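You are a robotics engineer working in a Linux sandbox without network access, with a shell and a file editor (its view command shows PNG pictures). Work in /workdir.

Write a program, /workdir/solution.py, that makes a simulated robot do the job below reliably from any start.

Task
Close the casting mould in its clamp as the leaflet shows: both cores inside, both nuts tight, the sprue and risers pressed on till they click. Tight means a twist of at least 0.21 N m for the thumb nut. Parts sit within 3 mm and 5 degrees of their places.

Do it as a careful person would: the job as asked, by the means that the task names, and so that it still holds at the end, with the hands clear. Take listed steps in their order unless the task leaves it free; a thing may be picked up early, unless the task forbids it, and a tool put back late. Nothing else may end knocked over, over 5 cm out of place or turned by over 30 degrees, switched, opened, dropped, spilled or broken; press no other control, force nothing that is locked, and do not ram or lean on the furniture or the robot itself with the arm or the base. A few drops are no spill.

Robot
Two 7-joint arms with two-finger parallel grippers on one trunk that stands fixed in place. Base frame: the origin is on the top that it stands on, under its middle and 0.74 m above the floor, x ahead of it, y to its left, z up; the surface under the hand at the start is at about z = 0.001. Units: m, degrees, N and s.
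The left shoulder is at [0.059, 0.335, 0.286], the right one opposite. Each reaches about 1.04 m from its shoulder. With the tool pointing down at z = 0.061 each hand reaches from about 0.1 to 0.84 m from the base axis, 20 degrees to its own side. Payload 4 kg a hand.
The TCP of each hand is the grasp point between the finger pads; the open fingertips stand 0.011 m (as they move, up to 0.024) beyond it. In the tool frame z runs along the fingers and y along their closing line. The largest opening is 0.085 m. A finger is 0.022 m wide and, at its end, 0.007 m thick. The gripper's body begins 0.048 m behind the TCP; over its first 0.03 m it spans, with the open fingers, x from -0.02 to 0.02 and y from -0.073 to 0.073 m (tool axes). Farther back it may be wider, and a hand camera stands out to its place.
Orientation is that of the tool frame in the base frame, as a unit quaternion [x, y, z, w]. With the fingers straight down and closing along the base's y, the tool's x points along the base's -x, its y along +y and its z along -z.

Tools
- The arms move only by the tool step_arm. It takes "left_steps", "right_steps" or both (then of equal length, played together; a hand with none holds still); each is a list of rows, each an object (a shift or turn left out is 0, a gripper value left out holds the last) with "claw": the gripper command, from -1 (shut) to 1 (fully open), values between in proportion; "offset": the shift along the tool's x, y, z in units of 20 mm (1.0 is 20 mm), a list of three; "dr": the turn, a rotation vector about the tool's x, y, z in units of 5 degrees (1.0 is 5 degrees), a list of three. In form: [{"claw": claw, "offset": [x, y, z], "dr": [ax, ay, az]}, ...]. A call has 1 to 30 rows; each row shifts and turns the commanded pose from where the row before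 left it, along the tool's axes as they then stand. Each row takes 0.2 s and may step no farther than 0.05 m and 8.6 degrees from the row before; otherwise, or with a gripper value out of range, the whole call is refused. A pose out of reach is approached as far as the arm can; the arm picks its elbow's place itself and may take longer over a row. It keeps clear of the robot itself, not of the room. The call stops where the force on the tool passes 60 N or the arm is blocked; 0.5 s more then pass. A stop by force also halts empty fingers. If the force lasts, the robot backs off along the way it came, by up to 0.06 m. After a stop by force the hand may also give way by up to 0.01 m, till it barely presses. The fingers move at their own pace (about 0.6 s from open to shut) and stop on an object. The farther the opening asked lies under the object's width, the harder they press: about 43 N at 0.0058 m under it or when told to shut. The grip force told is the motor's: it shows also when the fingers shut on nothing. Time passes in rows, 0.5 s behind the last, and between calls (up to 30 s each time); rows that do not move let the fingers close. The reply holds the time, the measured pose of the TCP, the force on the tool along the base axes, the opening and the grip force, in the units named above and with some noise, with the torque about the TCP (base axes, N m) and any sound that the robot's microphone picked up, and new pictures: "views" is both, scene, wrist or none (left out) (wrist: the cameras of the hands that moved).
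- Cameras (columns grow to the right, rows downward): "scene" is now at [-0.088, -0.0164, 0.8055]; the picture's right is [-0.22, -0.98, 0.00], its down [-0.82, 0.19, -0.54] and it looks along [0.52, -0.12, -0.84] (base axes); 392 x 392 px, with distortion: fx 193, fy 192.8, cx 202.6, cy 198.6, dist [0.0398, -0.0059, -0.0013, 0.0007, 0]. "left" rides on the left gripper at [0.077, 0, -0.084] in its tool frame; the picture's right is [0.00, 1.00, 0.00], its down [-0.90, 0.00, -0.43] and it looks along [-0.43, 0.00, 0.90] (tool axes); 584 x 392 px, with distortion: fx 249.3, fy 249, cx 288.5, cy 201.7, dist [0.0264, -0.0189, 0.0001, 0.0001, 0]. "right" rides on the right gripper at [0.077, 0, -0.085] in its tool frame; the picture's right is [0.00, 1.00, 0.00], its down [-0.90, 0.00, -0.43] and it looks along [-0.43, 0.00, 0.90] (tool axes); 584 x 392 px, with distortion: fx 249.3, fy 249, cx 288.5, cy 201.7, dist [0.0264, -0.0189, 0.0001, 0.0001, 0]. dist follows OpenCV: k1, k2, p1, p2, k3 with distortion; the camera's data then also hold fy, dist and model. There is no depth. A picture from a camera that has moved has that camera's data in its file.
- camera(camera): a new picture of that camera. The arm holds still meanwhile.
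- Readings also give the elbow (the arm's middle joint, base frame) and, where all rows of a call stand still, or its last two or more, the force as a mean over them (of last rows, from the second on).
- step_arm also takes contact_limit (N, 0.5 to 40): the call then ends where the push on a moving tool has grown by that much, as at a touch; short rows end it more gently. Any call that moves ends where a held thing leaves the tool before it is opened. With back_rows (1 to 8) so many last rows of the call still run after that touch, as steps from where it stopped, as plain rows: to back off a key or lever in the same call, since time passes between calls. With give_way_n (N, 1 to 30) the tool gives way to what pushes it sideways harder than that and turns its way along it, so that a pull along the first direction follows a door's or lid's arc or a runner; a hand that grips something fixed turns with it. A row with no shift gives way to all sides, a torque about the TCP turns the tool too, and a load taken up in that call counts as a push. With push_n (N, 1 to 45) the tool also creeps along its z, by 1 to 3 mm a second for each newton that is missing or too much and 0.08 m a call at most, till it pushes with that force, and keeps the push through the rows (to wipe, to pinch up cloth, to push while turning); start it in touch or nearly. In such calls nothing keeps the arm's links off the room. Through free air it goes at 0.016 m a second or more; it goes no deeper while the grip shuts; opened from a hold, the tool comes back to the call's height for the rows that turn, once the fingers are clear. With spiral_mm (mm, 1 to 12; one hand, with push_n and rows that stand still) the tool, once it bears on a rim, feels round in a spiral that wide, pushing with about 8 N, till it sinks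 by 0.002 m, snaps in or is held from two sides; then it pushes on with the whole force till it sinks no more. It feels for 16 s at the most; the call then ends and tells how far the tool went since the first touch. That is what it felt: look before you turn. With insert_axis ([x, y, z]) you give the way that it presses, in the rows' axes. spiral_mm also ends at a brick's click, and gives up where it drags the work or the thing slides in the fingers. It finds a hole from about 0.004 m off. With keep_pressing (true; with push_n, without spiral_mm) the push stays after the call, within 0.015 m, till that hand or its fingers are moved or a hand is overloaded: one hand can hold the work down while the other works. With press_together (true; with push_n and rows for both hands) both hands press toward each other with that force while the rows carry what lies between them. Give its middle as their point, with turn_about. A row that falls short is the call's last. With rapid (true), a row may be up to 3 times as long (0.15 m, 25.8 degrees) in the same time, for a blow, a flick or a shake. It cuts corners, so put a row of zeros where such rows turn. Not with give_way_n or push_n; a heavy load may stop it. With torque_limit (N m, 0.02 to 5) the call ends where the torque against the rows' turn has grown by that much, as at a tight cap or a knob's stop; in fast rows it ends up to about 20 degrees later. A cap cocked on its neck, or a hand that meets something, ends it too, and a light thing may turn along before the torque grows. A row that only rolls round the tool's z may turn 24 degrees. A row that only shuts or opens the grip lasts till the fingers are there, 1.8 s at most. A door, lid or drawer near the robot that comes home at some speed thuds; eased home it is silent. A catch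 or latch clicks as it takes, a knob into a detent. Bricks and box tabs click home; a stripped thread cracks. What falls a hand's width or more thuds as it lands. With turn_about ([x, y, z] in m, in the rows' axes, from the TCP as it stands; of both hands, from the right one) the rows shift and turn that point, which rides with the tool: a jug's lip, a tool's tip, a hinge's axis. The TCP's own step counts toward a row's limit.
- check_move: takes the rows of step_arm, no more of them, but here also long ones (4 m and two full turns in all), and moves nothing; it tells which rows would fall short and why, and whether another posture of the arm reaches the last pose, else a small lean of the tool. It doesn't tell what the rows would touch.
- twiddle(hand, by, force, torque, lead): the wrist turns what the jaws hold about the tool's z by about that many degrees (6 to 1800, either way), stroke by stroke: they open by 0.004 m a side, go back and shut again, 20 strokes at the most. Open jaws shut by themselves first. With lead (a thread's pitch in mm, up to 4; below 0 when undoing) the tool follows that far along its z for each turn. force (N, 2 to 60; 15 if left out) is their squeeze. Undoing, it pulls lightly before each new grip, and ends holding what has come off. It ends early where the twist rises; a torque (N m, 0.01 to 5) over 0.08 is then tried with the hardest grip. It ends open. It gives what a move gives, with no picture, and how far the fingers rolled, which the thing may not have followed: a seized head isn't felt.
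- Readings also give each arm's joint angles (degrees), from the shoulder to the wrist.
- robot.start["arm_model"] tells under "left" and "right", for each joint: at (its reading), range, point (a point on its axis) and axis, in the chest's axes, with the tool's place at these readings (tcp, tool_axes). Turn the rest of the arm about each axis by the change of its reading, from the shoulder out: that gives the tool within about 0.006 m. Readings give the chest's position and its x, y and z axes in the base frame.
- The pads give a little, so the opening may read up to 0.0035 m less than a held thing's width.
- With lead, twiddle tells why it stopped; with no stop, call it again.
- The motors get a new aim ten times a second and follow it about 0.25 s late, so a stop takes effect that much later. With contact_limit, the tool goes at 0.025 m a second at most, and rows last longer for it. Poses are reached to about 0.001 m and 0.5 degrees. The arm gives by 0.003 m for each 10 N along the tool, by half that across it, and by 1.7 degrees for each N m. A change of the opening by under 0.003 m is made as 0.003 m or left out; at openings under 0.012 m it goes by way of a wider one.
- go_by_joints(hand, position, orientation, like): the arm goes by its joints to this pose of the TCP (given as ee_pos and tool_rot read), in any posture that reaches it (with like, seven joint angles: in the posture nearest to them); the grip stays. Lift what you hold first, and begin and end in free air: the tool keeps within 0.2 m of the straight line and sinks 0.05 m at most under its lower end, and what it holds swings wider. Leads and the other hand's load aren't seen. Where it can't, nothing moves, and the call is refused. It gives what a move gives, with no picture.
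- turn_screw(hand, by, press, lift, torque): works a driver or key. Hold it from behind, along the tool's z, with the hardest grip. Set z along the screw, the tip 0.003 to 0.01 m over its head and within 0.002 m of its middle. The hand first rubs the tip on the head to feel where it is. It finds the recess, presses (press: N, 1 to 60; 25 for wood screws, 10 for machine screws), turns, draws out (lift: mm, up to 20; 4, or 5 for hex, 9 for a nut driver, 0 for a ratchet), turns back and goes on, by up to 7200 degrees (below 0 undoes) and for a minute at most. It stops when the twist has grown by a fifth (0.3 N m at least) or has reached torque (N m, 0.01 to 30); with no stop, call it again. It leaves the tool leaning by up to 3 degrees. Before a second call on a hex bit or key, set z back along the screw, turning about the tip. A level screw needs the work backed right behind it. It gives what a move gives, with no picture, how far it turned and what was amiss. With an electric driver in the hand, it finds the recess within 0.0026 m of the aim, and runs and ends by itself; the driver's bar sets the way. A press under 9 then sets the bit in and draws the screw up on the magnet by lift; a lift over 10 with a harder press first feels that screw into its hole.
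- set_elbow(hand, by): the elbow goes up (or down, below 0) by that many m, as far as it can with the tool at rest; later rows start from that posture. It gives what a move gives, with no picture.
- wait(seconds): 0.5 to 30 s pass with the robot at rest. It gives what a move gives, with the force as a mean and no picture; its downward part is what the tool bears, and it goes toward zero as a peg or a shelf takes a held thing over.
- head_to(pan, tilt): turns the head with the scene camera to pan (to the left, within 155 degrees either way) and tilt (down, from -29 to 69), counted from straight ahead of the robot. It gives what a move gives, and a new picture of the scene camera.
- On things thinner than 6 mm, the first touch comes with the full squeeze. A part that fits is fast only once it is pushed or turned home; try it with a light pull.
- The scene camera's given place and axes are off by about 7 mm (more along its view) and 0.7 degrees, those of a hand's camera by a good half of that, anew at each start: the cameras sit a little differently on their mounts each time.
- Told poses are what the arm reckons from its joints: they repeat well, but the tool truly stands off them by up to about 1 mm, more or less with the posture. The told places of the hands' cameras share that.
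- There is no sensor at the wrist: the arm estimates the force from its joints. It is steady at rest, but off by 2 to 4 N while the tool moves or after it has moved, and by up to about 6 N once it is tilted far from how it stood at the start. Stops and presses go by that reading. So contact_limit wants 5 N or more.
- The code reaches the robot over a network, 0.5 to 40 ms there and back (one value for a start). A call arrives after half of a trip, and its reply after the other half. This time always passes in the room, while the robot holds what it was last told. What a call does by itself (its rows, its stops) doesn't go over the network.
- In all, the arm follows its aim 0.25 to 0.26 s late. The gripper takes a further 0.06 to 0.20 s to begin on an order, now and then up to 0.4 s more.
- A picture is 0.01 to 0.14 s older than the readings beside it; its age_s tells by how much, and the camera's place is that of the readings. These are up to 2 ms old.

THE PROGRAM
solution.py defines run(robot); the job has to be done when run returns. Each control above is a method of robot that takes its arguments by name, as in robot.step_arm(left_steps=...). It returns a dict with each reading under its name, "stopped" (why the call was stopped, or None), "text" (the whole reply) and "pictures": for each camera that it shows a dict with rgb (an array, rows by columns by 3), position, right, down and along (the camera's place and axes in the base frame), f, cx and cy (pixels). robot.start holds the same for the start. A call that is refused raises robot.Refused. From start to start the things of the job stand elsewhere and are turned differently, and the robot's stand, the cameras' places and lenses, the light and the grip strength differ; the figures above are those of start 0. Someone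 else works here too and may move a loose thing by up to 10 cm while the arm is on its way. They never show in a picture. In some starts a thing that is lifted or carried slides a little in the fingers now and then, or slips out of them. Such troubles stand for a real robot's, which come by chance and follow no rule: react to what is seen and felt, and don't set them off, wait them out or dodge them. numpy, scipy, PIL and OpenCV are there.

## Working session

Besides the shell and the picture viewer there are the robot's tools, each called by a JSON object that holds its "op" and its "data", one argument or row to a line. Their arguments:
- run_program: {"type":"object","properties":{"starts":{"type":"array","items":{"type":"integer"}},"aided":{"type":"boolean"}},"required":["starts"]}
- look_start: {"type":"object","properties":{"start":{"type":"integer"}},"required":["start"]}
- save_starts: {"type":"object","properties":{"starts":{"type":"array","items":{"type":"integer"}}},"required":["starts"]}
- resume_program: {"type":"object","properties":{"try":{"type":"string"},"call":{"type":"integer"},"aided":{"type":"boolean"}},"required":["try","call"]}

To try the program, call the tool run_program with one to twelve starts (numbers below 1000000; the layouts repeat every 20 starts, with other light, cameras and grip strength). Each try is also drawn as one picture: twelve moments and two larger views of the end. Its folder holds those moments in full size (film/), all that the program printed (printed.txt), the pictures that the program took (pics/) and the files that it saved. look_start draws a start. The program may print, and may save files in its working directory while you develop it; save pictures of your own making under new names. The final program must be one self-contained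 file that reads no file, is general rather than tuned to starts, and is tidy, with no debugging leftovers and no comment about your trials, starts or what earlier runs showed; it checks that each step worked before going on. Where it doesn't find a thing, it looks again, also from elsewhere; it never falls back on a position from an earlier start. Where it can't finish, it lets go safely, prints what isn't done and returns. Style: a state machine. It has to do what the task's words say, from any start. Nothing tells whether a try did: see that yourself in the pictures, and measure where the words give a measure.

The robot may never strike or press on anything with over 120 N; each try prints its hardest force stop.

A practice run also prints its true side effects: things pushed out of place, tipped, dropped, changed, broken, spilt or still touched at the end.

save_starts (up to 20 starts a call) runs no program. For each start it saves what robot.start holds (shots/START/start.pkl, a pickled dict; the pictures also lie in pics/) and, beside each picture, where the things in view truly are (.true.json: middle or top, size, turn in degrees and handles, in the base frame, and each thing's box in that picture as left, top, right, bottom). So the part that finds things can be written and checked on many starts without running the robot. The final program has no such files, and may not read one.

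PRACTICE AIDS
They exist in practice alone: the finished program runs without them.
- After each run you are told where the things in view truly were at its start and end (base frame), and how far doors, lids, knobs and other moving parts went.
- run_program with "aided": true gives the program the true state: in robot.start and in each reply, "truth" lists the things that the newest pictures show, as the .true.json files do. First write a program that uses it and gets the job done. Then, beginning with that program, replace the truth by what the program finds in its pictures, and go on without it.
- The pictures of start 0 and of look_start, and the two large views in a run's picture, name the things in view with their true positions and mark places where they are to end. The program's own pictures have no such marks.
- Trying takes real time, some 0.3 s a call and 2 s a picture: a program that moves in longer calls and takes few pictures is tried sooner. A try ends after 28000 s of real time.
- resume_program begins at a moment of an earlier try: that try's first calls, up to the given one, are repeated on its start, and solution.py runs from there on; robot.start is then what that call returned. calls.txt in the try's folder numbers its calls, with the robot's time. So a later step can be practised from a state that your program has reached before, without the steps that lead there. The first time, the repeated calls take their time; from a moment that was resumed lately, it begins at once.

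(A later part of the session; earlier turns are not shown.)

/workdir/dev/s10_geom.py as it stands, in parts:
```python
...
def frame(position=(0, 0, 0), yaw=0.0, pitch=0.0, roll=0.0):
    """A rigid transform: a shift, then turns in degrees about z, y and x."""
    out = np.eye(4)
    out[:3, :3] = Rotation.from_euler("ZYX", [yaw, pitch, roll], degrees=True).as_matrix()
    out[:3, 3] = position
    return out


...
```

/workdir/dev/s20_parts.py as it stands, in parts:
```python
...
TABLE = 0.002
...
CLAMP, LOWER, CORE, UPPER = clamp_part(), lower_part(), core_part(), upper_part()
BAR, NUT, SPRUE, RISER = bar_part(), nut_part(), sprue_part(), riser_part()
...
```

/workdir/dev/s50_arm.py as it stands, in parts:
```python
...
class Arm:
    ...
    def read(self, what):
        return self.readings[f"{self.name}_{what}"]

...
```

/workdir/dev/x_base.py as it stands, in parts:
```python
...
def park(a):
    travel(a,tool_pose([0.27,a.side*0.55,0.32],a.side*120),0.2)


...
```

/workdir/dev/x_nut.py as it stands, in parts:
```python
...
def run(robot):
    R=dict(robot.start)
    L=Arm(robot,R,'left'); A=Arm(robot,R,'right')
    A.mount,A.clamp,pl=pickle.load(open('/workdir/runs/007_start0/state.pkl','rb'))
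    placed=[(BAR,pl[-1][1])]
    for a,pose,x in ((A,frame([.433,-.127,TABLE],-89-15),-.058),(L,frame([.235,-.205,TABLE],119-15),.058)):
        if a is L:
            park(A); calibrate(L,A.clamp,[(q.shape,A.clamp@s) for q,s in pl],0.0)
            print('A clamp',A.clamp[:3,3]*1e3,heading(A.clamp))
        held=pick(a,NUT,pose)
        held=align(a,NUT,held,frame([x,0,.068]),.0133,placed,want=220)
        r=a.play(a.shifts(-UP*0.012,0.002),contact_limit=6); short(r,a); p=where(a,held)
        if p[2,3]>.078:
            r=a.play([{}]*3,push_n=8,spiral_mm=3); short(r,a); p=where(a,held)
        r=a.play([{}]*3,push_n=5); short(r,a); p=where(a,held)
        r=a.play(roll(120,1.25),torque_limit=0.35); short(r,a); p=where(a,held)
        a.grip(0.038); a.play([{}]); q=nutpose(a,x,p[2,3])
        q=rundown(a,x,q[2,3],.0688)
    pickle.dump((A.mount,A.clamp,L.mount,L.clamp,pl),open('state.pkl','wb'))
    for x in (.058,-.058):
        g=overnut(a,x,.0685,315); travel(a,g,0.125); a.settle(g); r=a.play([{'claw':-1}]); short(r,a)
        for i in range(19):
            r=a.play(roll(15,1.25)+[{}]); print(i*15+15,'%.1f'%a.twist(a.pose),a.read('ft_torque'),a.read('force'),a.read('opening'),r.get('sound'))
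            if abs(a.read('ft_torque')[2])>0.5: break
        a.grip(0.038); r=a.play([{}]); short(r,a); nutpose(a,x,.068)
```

{"op": "resume_program", "data": {
  "try": "runs/007_start0",
  "call": 153
}}

```text
start 0: the program crashed; ended at 354 s after 77 calls; force stops 0; side effects: none; picture: runs/010_start0/film.png
truly, at the start (base frame, m): lower mould half middle [0.232, 0.109, 0.014], turned -102.0 degrees; window core middle [0.329, 0.09, 0.014], turned -66.0 degrees; window core middle [0.284, -0.008, 0.014], turned -108.0 degrees; upper mould half middle [0.375, 0.165, 0.016], turned 159.0 degrees; clamp bar middle [0.216, -0.109, 0.011], turned 13.0 degrees; thumb nut middle [0.235, -0.205, 0.01], turned 119.0 degrees; vent riser middle [0.224, 0.021, 0.009], turned -132.0 degrees; thumb nut middle [0.433, -0.127, 0.01], turned -89.0 degrees; vent riser middle [0.419, -0.052, 0.009], turned 176.0 degrees; pouring sprue middle [0.383, -0.233, 0.017], turned -103.0 degrees; mould leaflet middle [0.592, -0.005, 0.133], turned -90.0 degrees; model coal wagon middle [0.368, 0.325, 0.016], turned -94.0 degrees; model railway signal middle [0.443, 0.349, 0.028], turned -90.0 degrees; loft floor middle [0.393, -0.346, 0.019], turned -87.0 degrees; sluice gate middle [0.298, -0.326, 0.022], turned -94.0 degrees; short stone wall middle [0.228, -0.301, 0.026], turned 0.0 degrees
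truly, at the end (base frame, m): lower mould half middle [0.338, -0.005, 0.024], turned -91.0 degrees; upper mould half middle [0.338, -0.005, 0.046], turned -91.0 degrees; clamp bar middle [0.338, -0.004, 0.069], turned 90.0 degrees; thumb nut middle [0.235, -0.205, 0.01], turned 119.0 degrees; vent riser middle [0.224, 0.021, 0.009], turned -132.0 degrees; thumb nut middle [0.338, -0.063, 0.078], turned 32.0 degrees; vent riser middle [0.419, -0.052, 0.009], turned 176.0 degrees; pouring sprue middle [0.383, -0.233, 0.017], turned -103.0 degrees; model poplar tree middle [0.333, -0.461, 0.039], turned -85.0 degrees; stone window wall middle [0.248, -0.441, 0.026], turned -92.0 degrees; millstone middle [0.203, -0.561, 0.008], turned -90.0 degrees; stone door wall middle [0.198, -0.441, 0.026], turned -88.0 degrees; scenic mill base middle [0.323, -0.631, 0.027], turned -90.0 degrees; viaduct deck middle [0.213, 0.635, 0.013], turned -90.0 degrees; scenic river base middle [0.343, 0.635, 0.01], turned -90.0 degrees; model steam engine middle [0.368, 0.425, 0.022], turned -85.0 degrees
 0.89 [ 0.2   0.68  0.27 -0.01 -0.03  0.05] [ 433.61 -127.36    2.27]
    [ 433.9 -127.5   33.2] F [-0.2, 1.1, 0.9] T [-0.21, 0.03, -0.04] op 0.0415 0.0 t 230.8 []
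    [ 433.9 -127.5   33.3] F [-0.3, 1.1, 1.1] T [-0.24, -0.01, -0.16] op 0.028 42.6 t 232.6 []
 held 1.00 [-0.11  0.63  0.04 -0.32 -0.14  0.18] [ 0.35  0.29 31.  ] [-0.37  0.15  0.2 ]
 held 0.98 [-0.11 -0.13  0.01  0.01  0.07 -0.05] [ 0.47  0.16 30.99] [-0.36  0.22  0.15]
   sees clamp 1.00 [ 0.15 -0.22  0.06  0.   -0.01 -0.04]
   sees clamp bar 0.91 [-0.2  -0.46 -0.4   0.   -0.   -0.08]
   settled [-0.08  0.14 -0.09] [ 0.21  0.02 -0.1 ]
    [337.8 -62.6 109. ] F [-0.8, -0.1, -0.1] T [-0.12, -0.18, -0.05] op 0.0272 42.5 t 244.5 ["stopped in row 6 (right hand): the force on the tool changed by as much as was asked; the commanded pose now lies on the row's line, as far along as the tool got"]
   in clamp [-57.27  -0.32  76.02] yaw 179.90 lean 0.25
    [337.8 -62.7 109. ] F [-1.2, 0.5, 4.5] T [-0.14, -0.15, -0.04] op 0.0272 42.5 t 245.7 []
   in clamp [-57.37  -0.32  76.02] yaw 179.90 lean 0.25
    [338.2 -63.1 108.1] F [0.2, 0.4, 3.1] T [-0.35, 0.01, -0.09] op 0.0267 42.7 t 247.5 []
   in clamp [-58.68  -0.79  75.12] yaw 60.25 lean 0.79
  nut 0.96 [-58.08  -0.12  75.48] 8.1407873101493
   stroke (0.0288, 20.2) tw 44 lean 0.2 [-0.36, -0.2, -0.16] [2.7, -2.8, -1.3] 260.1 None
   stroke (0.0288, 20.3) tw 44 lean 0.3 [-0.17, 0.21, -0.16] [1.9, -1.5, -0.3] 273.1 None
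   stroke (0.0267, 16.6) tw 45 lean 0.2 [-0.54, 0.08, -0.02] [-0.4, -3.0, -0.9] 285.5 None
   stroke (0.0267, 17.0) tw 45 lean 0.3 [-0.36, -0.12, 0.05] [0.6, -1.5, -0.9] 297.4 None
   stroke (0.0267, 16.8) tw 44 lean 0.1 [-0.18, 0.21, -0.12] [1.2, -6.2, -0.8] 310.1 None
   stroke (0.0267, 16.1) tw 44 lean 0.3 [-0.79, 0.08, -0.11] [1.8, -2.0, -2.3] 323.4 None
   stroke (0.0267, 16.6) tw 45 lean 0.2 [-0.26, 0.0, -0.02] [1.1, -2.8, -1.2] 337.5 None
   stroke (0.0267, 16.7) tw 280 lean 0.2 [-0.23, 0.04, -0.08] [-0.2, 0.9, 0.0] 347.4 None
  nut 0.95 [-58.    -0.04  68.96] -5.541092829564015
Traceback (most recent call last):
  File "solution.py", line 633, in run
    park(A); calibrate(L,A.clamp,[(q.shape,A.clamp@s) for q,s in pl],0.0)
                                   ^^^^^^^
AttributeError: 'str' object has no attribute 'shape'
```

```bash
cd /workdir; tail -3 runs/010_start0/calls.txt; python3 - <<'E'
s=open('dev/x_nut.py').read()
s=s.replace("placed=[(BAR,pl[-1][1])]","PARTS={p.name:p for p in (CLAMP,LOWER,CORE,UPPER,BAR,NUT,SPRUE,RISER)}; pl=[(PARTS[n],s) for n,s in pl]; placed=[(BAR,pl[-1][1])]")
s=s.replace("((A,frame([.433,-.127,TABLE],-89-15),-.058),(L,frame([.235,-.205,TABLE],119-15),.058))","((L,frame([.235,-.205,TABLE],119-15),.058),)")
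s=s.replace("park(A); calibrate","calibrate").replace("L.clamp,pl)","L.clamp,[(q.name,s) for q,s in pl])")
open('dev/x_nut.py','w').write(s)
E
cat dev/s10_geom.py dev/s20_parts.py dev/s30_view.py dev/s50_arm.py dev/x_base.py dev/x_nut.py > solution.py; python3 -c "import solution"
```

```text
228 349.1 s step_arm
229 349.1 s camera
230 354.4 s step_arm
```

{"op": "resume_program", "data": {
  "try": "runs/010_start0",
  "call": 230
}}

```text
start 0: the program ran to its end; ended at 549 s after 127 calls; force stops 0; side effects: none; picture: runs/011_start0/film.png
truly, at the start (base frame, m): lower mould half middle [0.232, 0.109, 0.014], turned -102.0 degrees; window core middle [0.329, 0.09, 0.014], turned -66.0 degrees; window core middle [0.284, -0.008, 0.014], turned -108.0 degrees; upper mould half middle [0.375, 0.165, 0.016], turned 159.0 degrees; clamp bar middle [0.216, -0.109, 0.011], turned 13.0 degrees; thumb nut middle [0.235, -0.205, 0.01], turned 119.0 degrees; vent riser middle [0.224, 0.021, 0.009], turned -132.0 degrees; thumb nut middle [0.433, -0.127, 0.01], turned -89.0 degrees; vent riser middle [0.419, -0.052, 0.009], turned 176.0 degrees; pouring sprue middle [0.383, -0.233, 0.017], turned -103.0 degrees; mould leaflet middle [0.592, -0.005, 0.133], turned -90.0 degrees; model coal wagon middle [0.368, 0.325, 0.016], turned -94.0 degrees; model railway signal middle [0.443, 0.349, 0.028], turned -90.0 degrees; loft floor middle [0.393, -0.346, 0.019], turned -87.0 degrees; sluice gate middle [0.298, -0.326, 0.022], turned -94.0 degrees; short stone wall middle [0.228, -0.301, 0.026], turned 0.0 degrees
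truly, at the end (base frame, m): lower mould half middle [0.338, -0.005, 0.024], turned -91.0 degrees; upper mould half middle [0.338, -0.005, 0.046], turned -91.0 degrees; clamp bar middle [0.338, -0.004, 0.069], turned 90.0 degrees; thumb nut middle [0.338, 0.053, 0.078], turned -128.0 degrees; vent riser middle [0.224, 0.021, 0.009], turned -132.0 degrees; thumb nut middle [0.338, -0.063, 0.078], turned -162.0 degrees; vent riser middle [0.419, -0.052, 0.009], turned 176.0 degrees; pouring sprue middle [0.383, -0.233, 0.017], turned -103.0 degrees; mould leaflet middle [0.592, -0.005, 0.133], turned -90.0 degrees; short stone wall middle [0.228, -0.301, 0.026], turned 0.0 degrees; sluice gate middle [0.298, -0.326, 0.022], turned -94.0 degrees; model poplar tree middle [0.333, -0.461, 0.039], turned -85.0 degrees; loft floor middle [0.393, -0.346, 0.019], turned -87.0 degrees; stone window wall middle [0.248, -0.441, 0.026], turned -92.0 degrees; short stone wall middle [0.228, -0.351, 0.026], turned 0.0 degrees; millstone middle [0.203, -0.561, 0.008], turned -90.0 degrees
, -1.6] 0.0267 None
30 285.1 [0.28, 0.35, 0.03] [2.9, -0.7, -1.6] 0.0267 None
45 270.2 [-0.04, 0.07, 0.07] [0.4, 0.6, -2.0] 0.0267 None
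60 255.2 [0.19, 0.24, 0.13] [1.7, -0.6, -1.4] 0.0267 None
75 240.0 [0.1, 0.28, 0.02] [0.9, 0.6, -1.6] 0.0267 None
90 224.9 [-0.16, 0.17, 0.04] [0.3, 1.1, -1.1] 0.0267 None
105 210.3 [-0.02, 0.32, -0.03] [1.1, 0.5, -0.8] 0.0267 None
120 195.2 [0.03, 0.28, 0.09] [0.5, -1.4, -1.9] 0.0267 None
135 180.2 [0.19, 0.21, 0.04] [0.9, -3.1, -2.2] 0.0267 None
150 165.1 [-0.19, 0.11, 0.06] [-1.1, -1.5, -2.1] 0.0267 None
165 150.2 [-0.09, 0.5, 0.15] [0.8, -1.3, -2.6] 0.0267 None
180 135.3 [0.08, 0.26, 0.1] [-0.7, -2.0, 0.3] 0.0267 None
195 120.3 [-0.02, 0.27, 0.06] [-0.5, 0.0, -0.6] 0.0267 None
210 105.2 [0.01, 0.37, 0.11] [-2.2, -0.4, 1.6] 0.0267 None
225 90.1 [0.0, 0.32, 0.12] [-3.7, -0.8, -0.9] 0.0267 None
240 75.4 [0.08, 0.32, 0.1] [-2.2, -1.6, -0.2] 0.0267 None
255 59.9 [-0.06, 0.15, 0.02] [-4.8, -0.5, -0.5] 0.0267 None
270 44.8 [-0.27, 0.24, 0.1] [-4.5, -0.5, 0.6] 0.0267 None
285 30.3 [-0.32, 0.21, 0.09] [-4.4, 2.4, -1.0] 0.0267 None
    [337.3  53.2 101.4] F [0.1, 1.1, -4.1] T [-0.04, 0.12, 0.09] op 0.038 0.0 t 516.1 []
  nut 0.88 [58.15  0.05 67.4 ] 7.28236068425848
    [338.1 -62.6 103.1] F [1.6, 0.8, -1.7] T [-0.06, 0.33, 0.03] op 0.0288 43.1 t 529.9 []
15 299.8 [-0.03, 0.27, -0.09] [1.9, 0.5, -1.3] 0.0288 None
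30 285.0 [-0.11, -0.01, 0.07] [0.4, 0.4, -1.6] 0.0288 None
45 270.1 [-0.07, 0.17, -0.03] [1.4, 1.4, -1.2] 0.0288 None
60 255.0 [0.07, 0.47, -0.05] [3.3, 0.2, -1.5] 0.0288 None
75 239.8 [-0.28, 0.24, -0.02] [1.6, 1.1, -4.1] 0.0288 None
90 224.8 [-0.05, 0.21, 0.0] [0.9, -1.6, -2.2] 0.0288 None
105 210.0 [-0.22, 0.37, 0.08] [0.6, 0.2, 0.2] 0.0288 None
120 194.8 [-0.21, 0.26, 0.08] [0.8, -2.1, -0.1] 0.0288 None
135 179.9 [0.15, 0.12, 0.07] [0.3, -3.2, -0.8] 0.0288 None
150 165.0 [0.33, 0.43, 0.02] [-0.8, -1.1, -1.5] 0.0285 None
165 150.1 [0.04, 0.16, 0.04] [-0.6, 0.4, -0.3] 0.0267 None
180 134.8 [0.01, 0.09, 0.06] [-0.1, -0.5, 1.3] 0.0267 None
195 119.6 [-0.05, 0.07, 0.04] [1.1, 3.2, -0.1] 0.0272 None
210 104.8 [-0.12, 0.23, 0.14] [1.1, 0.9, 0.9] 0.0275 None
225 90.2 [-0.21, 0.1, 0.36] [1.3, 0.3, -2.7] 0.0285 None
240 75.5 [0.11, 0.33, 0.45] [3.9, -2.1, -0.2] 0.0288 None
255 60.0 [-0.41, 0.28, 0.02] [3.4, 1.3, -1.1] 0.028 None
270 46.1 [0.09, 0.16, 0.71] [0.2, -3.1, -1.8] 0.0275 None
    [338.7 -62.8 101.4] F [0.5, 0.2, -2.7] T [-0.05, 0.22, 0.08] op 0.0385 0.0 t 549.4 []
  nut 0.92 [-57.66   0.16  67.03] 3.711711050876475
```

```bash
cd /workdir; cut -c1-220 runs/011_start0/printed.txt | head -42; cd dev; python3 show.py ../runs/011_start0/v00[2-9]*.pkl -c 4 -s 300 -p 50
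```

```text
calib left 0.7872567176818848 [-0.92  2.12  7.17] [0.07 0.09 0.12] [338.49  -4.66   2.  ] 90.13223813614266
A clamp [338.19  -4.91   2.  ] 89.76418704706673
 found thumb nut 0.86 [ 0.68 -1.07  0.02  0.01 -0.05  0.65] [ 235.87 -204.08    2.02]
    [ 236.  -203.9   33.3] F [1.1, 0.2, -2.3] T [0.11, 0.25, 0.08] op 0.0425 0.1 t 382.2 []
    [ 236.  -203.9   33.4] F [0.6, 0.4, -2.5] T [0.03, 0.23, 0.07] op 0.0267 42.7 t 384.1 []
 held 0.97 [-0.27 -0.58  0.01  0.15 -0.67  0.49] [ 0.48 -0.54 31.37] [-0.08 -0.61  0.5 ]
 held 0.97 [-0.95 -0.53 -0.13  0.08  0.16  0.42] [ 1.41 -1.08 31.5 ] [-0.   -0.45  0.92]
   sees clamp 0.84 [ 0.26  0.23  0.08  0.   -0.01 -0.07]
   sees clamp bar 0.82 [ 0.27  0.65 -0.62  0.02  0.   -0.04]
   settled [ 0.12 -0.13 -0.18] [-0.12 -0.35 -0.24]
    [336.5  52.7 108.5] F [0.8, 0.9, -1.5] T [-0.08, 0.21, 0.0] op 0.0267 42.4 t 397.3 ["stopped in row 6 (left hand): the force on the tool changed by as much as was asked; the commanded pose now lies on the row's line,
   in clamp [58.54 -0.02 75.03] yaw 89.87 lean 0.42
    [336.5  52.7 108.4] F [-0.5, 2.0, 4.8] T [-0.03, 0.2, 0.01] op 0.0267 42.5 t 398.4 []
   in clamp [58.54 -0.02 74.93] yaw 89.87 lean 0.42
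    [338.2  53.8 107.9] F [2.3, 3.1, 4.5] T [0.28, -0.09, 0.08] op 0.0267 42.8 t 400.7 []
   in clamp [56.78 -0.72 74.4 ] yaw -29.71 lean 1.56
  nut 0.85 [58.54 -0.24 74.74] 8.841741134776843
   stroke (0.0288, 19.9) tw 45 lean 0.4 [-0.12, 0.16, 0.15] [-2.4, -0.8, -1.9] 414.9 None
   stroke (0.0285, 21.0) tw 45 lean 0.2 [0.08, 0.16, -0.09] [0.0, 0.5, -2.9] 426.8 None
   stroke (0.0267, 16.7) tw 45 lean 0.1 [-0.06, 0.18, 0.15] [-2.1, -2.1, -2.8] 438.3 None
   stroke (0.0267, 16.5) tw 45 lean 0.1 [0.14, 0.24, 0.05] [-1.7, -3.1, -2.3] 450.9 None
   stroke (0.0267, 21.0) tw 45 lean 0.3 [0.07, 0.28, 0.01] [-3.5, -2.0, -2.0] 464.4 None
   stroke (0.0267, 16.1) tw 44 lean 0.3 [0.16, 0.26, 0.12] [-3.7, -0.8, -2.2] 478.6 None
   stroke (0.0267, 16.0) tw 223 lean 0.1 [-0.16, 0.21, 0.07] [-0.1, 0.6, -1.5] 490.2 None
  nut 0.91 [58.58 -0.32 68.88] 17.9261295491239
    [338.1  53.3 102.5] F [0.0, 0.8, -1.3] T [0.1, 0.21, 0.05] op 0.0267 42.6 t 496.3 []
15 300.0 [-0.15, 0.39, 0.16] [1.9, 1.5, -1.6] 0.0267 None
30 285.1 [0.28, 0.35, 0.03] [2.9, -0.7, -1.6] 0.0267 None
45 270.2 [-0.04, 0.07, 0.07] [0.4, 0.6, -2.0] 0.0267 None
60 255.2 [0.19, 0.24, 0.13] [1.7, -0.6, -1.4] 0.0267 None
75 240.0 [0.1, 0.28, 0.02] [0.9, 0.6, -1.6] 0.0267 None
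90 224.9 [-0.16, 0.17, 0.04] [0.3, 1.1, -1.1] 0.0267 None
105 210.3 [-0.02, 0.32, -0.03] [1.1, 0.5, -0.8] 0.0267 None
120 195.2 [0.03, 0.28, 0.09] [0.5, -1.4, -1.9] 0.0267 None
135 180.2 [0.19, 0.21, 0.04] [0.9, -3.1, -2.2] 0.0267 None
150 165.1 [-0.19, 0.11, 0.06] [-1.1, -1.5, -2.1] 0.0267 None
165 150.2 [-0.09, 0.5, 0.15] [0.8, -1.3, -2.6] 0.0267 None
180 135.3 [0.08, 0.26, 0.1] [-0.7, -2.0, 0.3] 0.0267 None
195 120.3 [-0.02, 0.27, 0.06] [-0.5, 0.0, -0.6] 0.0267 None
210 105.2 [0.01, 0.37, 0.11] [-2.2, -0.4, 1.6] 0.0267 None
225 90.1 [0.0, 0.32, 0.12] [-3.7, -0.8, -0.9] 0.0267 None
240 75.4 [0.08, 0.32, 0.1] [-2.2, -1.6, -0.2] 0.0267 None
```

View /workdir/a.png

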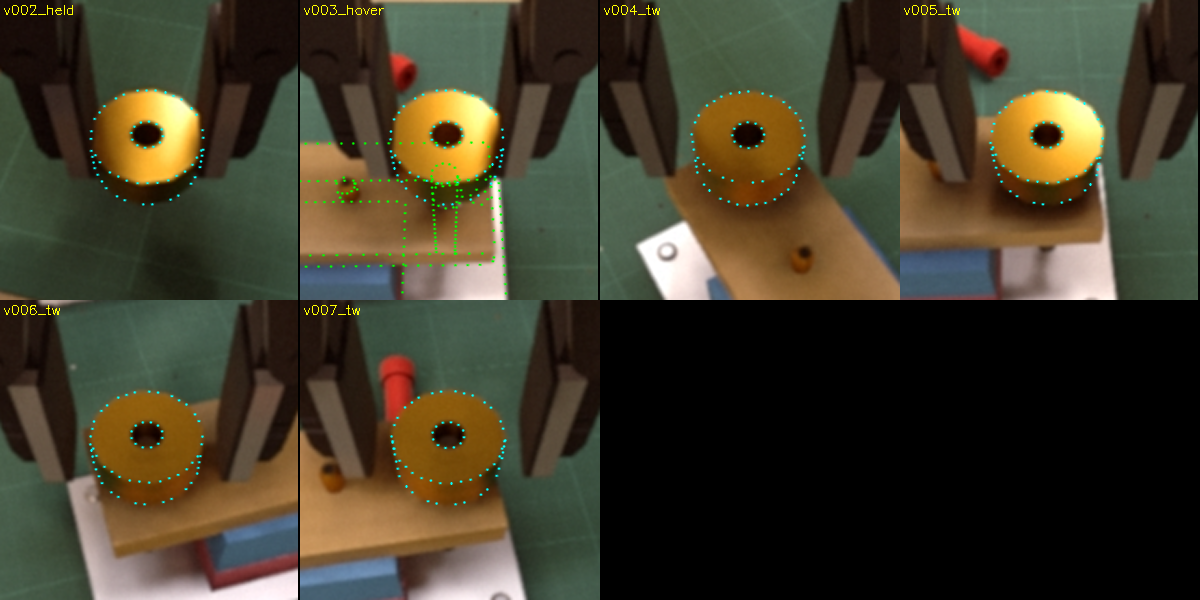

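```bash
cd /workdir; python3 dev/mont.py shots/{1,6,7,10,13,14,16,19,5}/pics/000_left.png -c 3 -s 0.8; ls runs/004_start0 | head -40; ls runs/002_start1 runs/003_start0 | head -60
```

```text
calls.txt
film
film.png
p000_base.pkl
p001_base.pkl
p002_base.pkl
p003_base.pkl
p004_base.pkl
p005_base.pkl
p006_base.pkl
p007_base.pkl
p008_base.pkl
p009_baset.pkl
p010_baset.pkl
p011_fing853.pkl
p012_fing680.pkl
p013_fing512.pkl
p014_fing340.pkl
p015_fing173.pkl
p016_fing85.pkl
p017_fing0.pkl
p018_grip.pkl
p019_grip.pkl
p020_grip.pkl
p021_grip.pkl
p022_grip.pkl
p023_grip.pkl
p024_baseL.pkl
p025_baseL.pkl
p026_baseL.pkl
p027_baseL.pkl
p028_baseL.pkl
p029_baseL.pkl
p030_baseL.pkl
p031_baseL.pkl
p032_baseL.pkl
pics
printed.txt
scene.pkl
solution.py
runs/002_start1:
pics

runs/003_start0:
calls.txt
film
film.png
p000_right.pkl
p001_right.pkl
p002_right.pkl
p003_right.pkl
p004_right.pkl
p005_base.pkl
p006_lower.pkl
p007_upper.pkl
p008_riser.pkl
p009_nut.pkl
p010_sprue.pkl
p011_bar.pkl
p012_core.pkl
pics
printed.txt
solution.py
```

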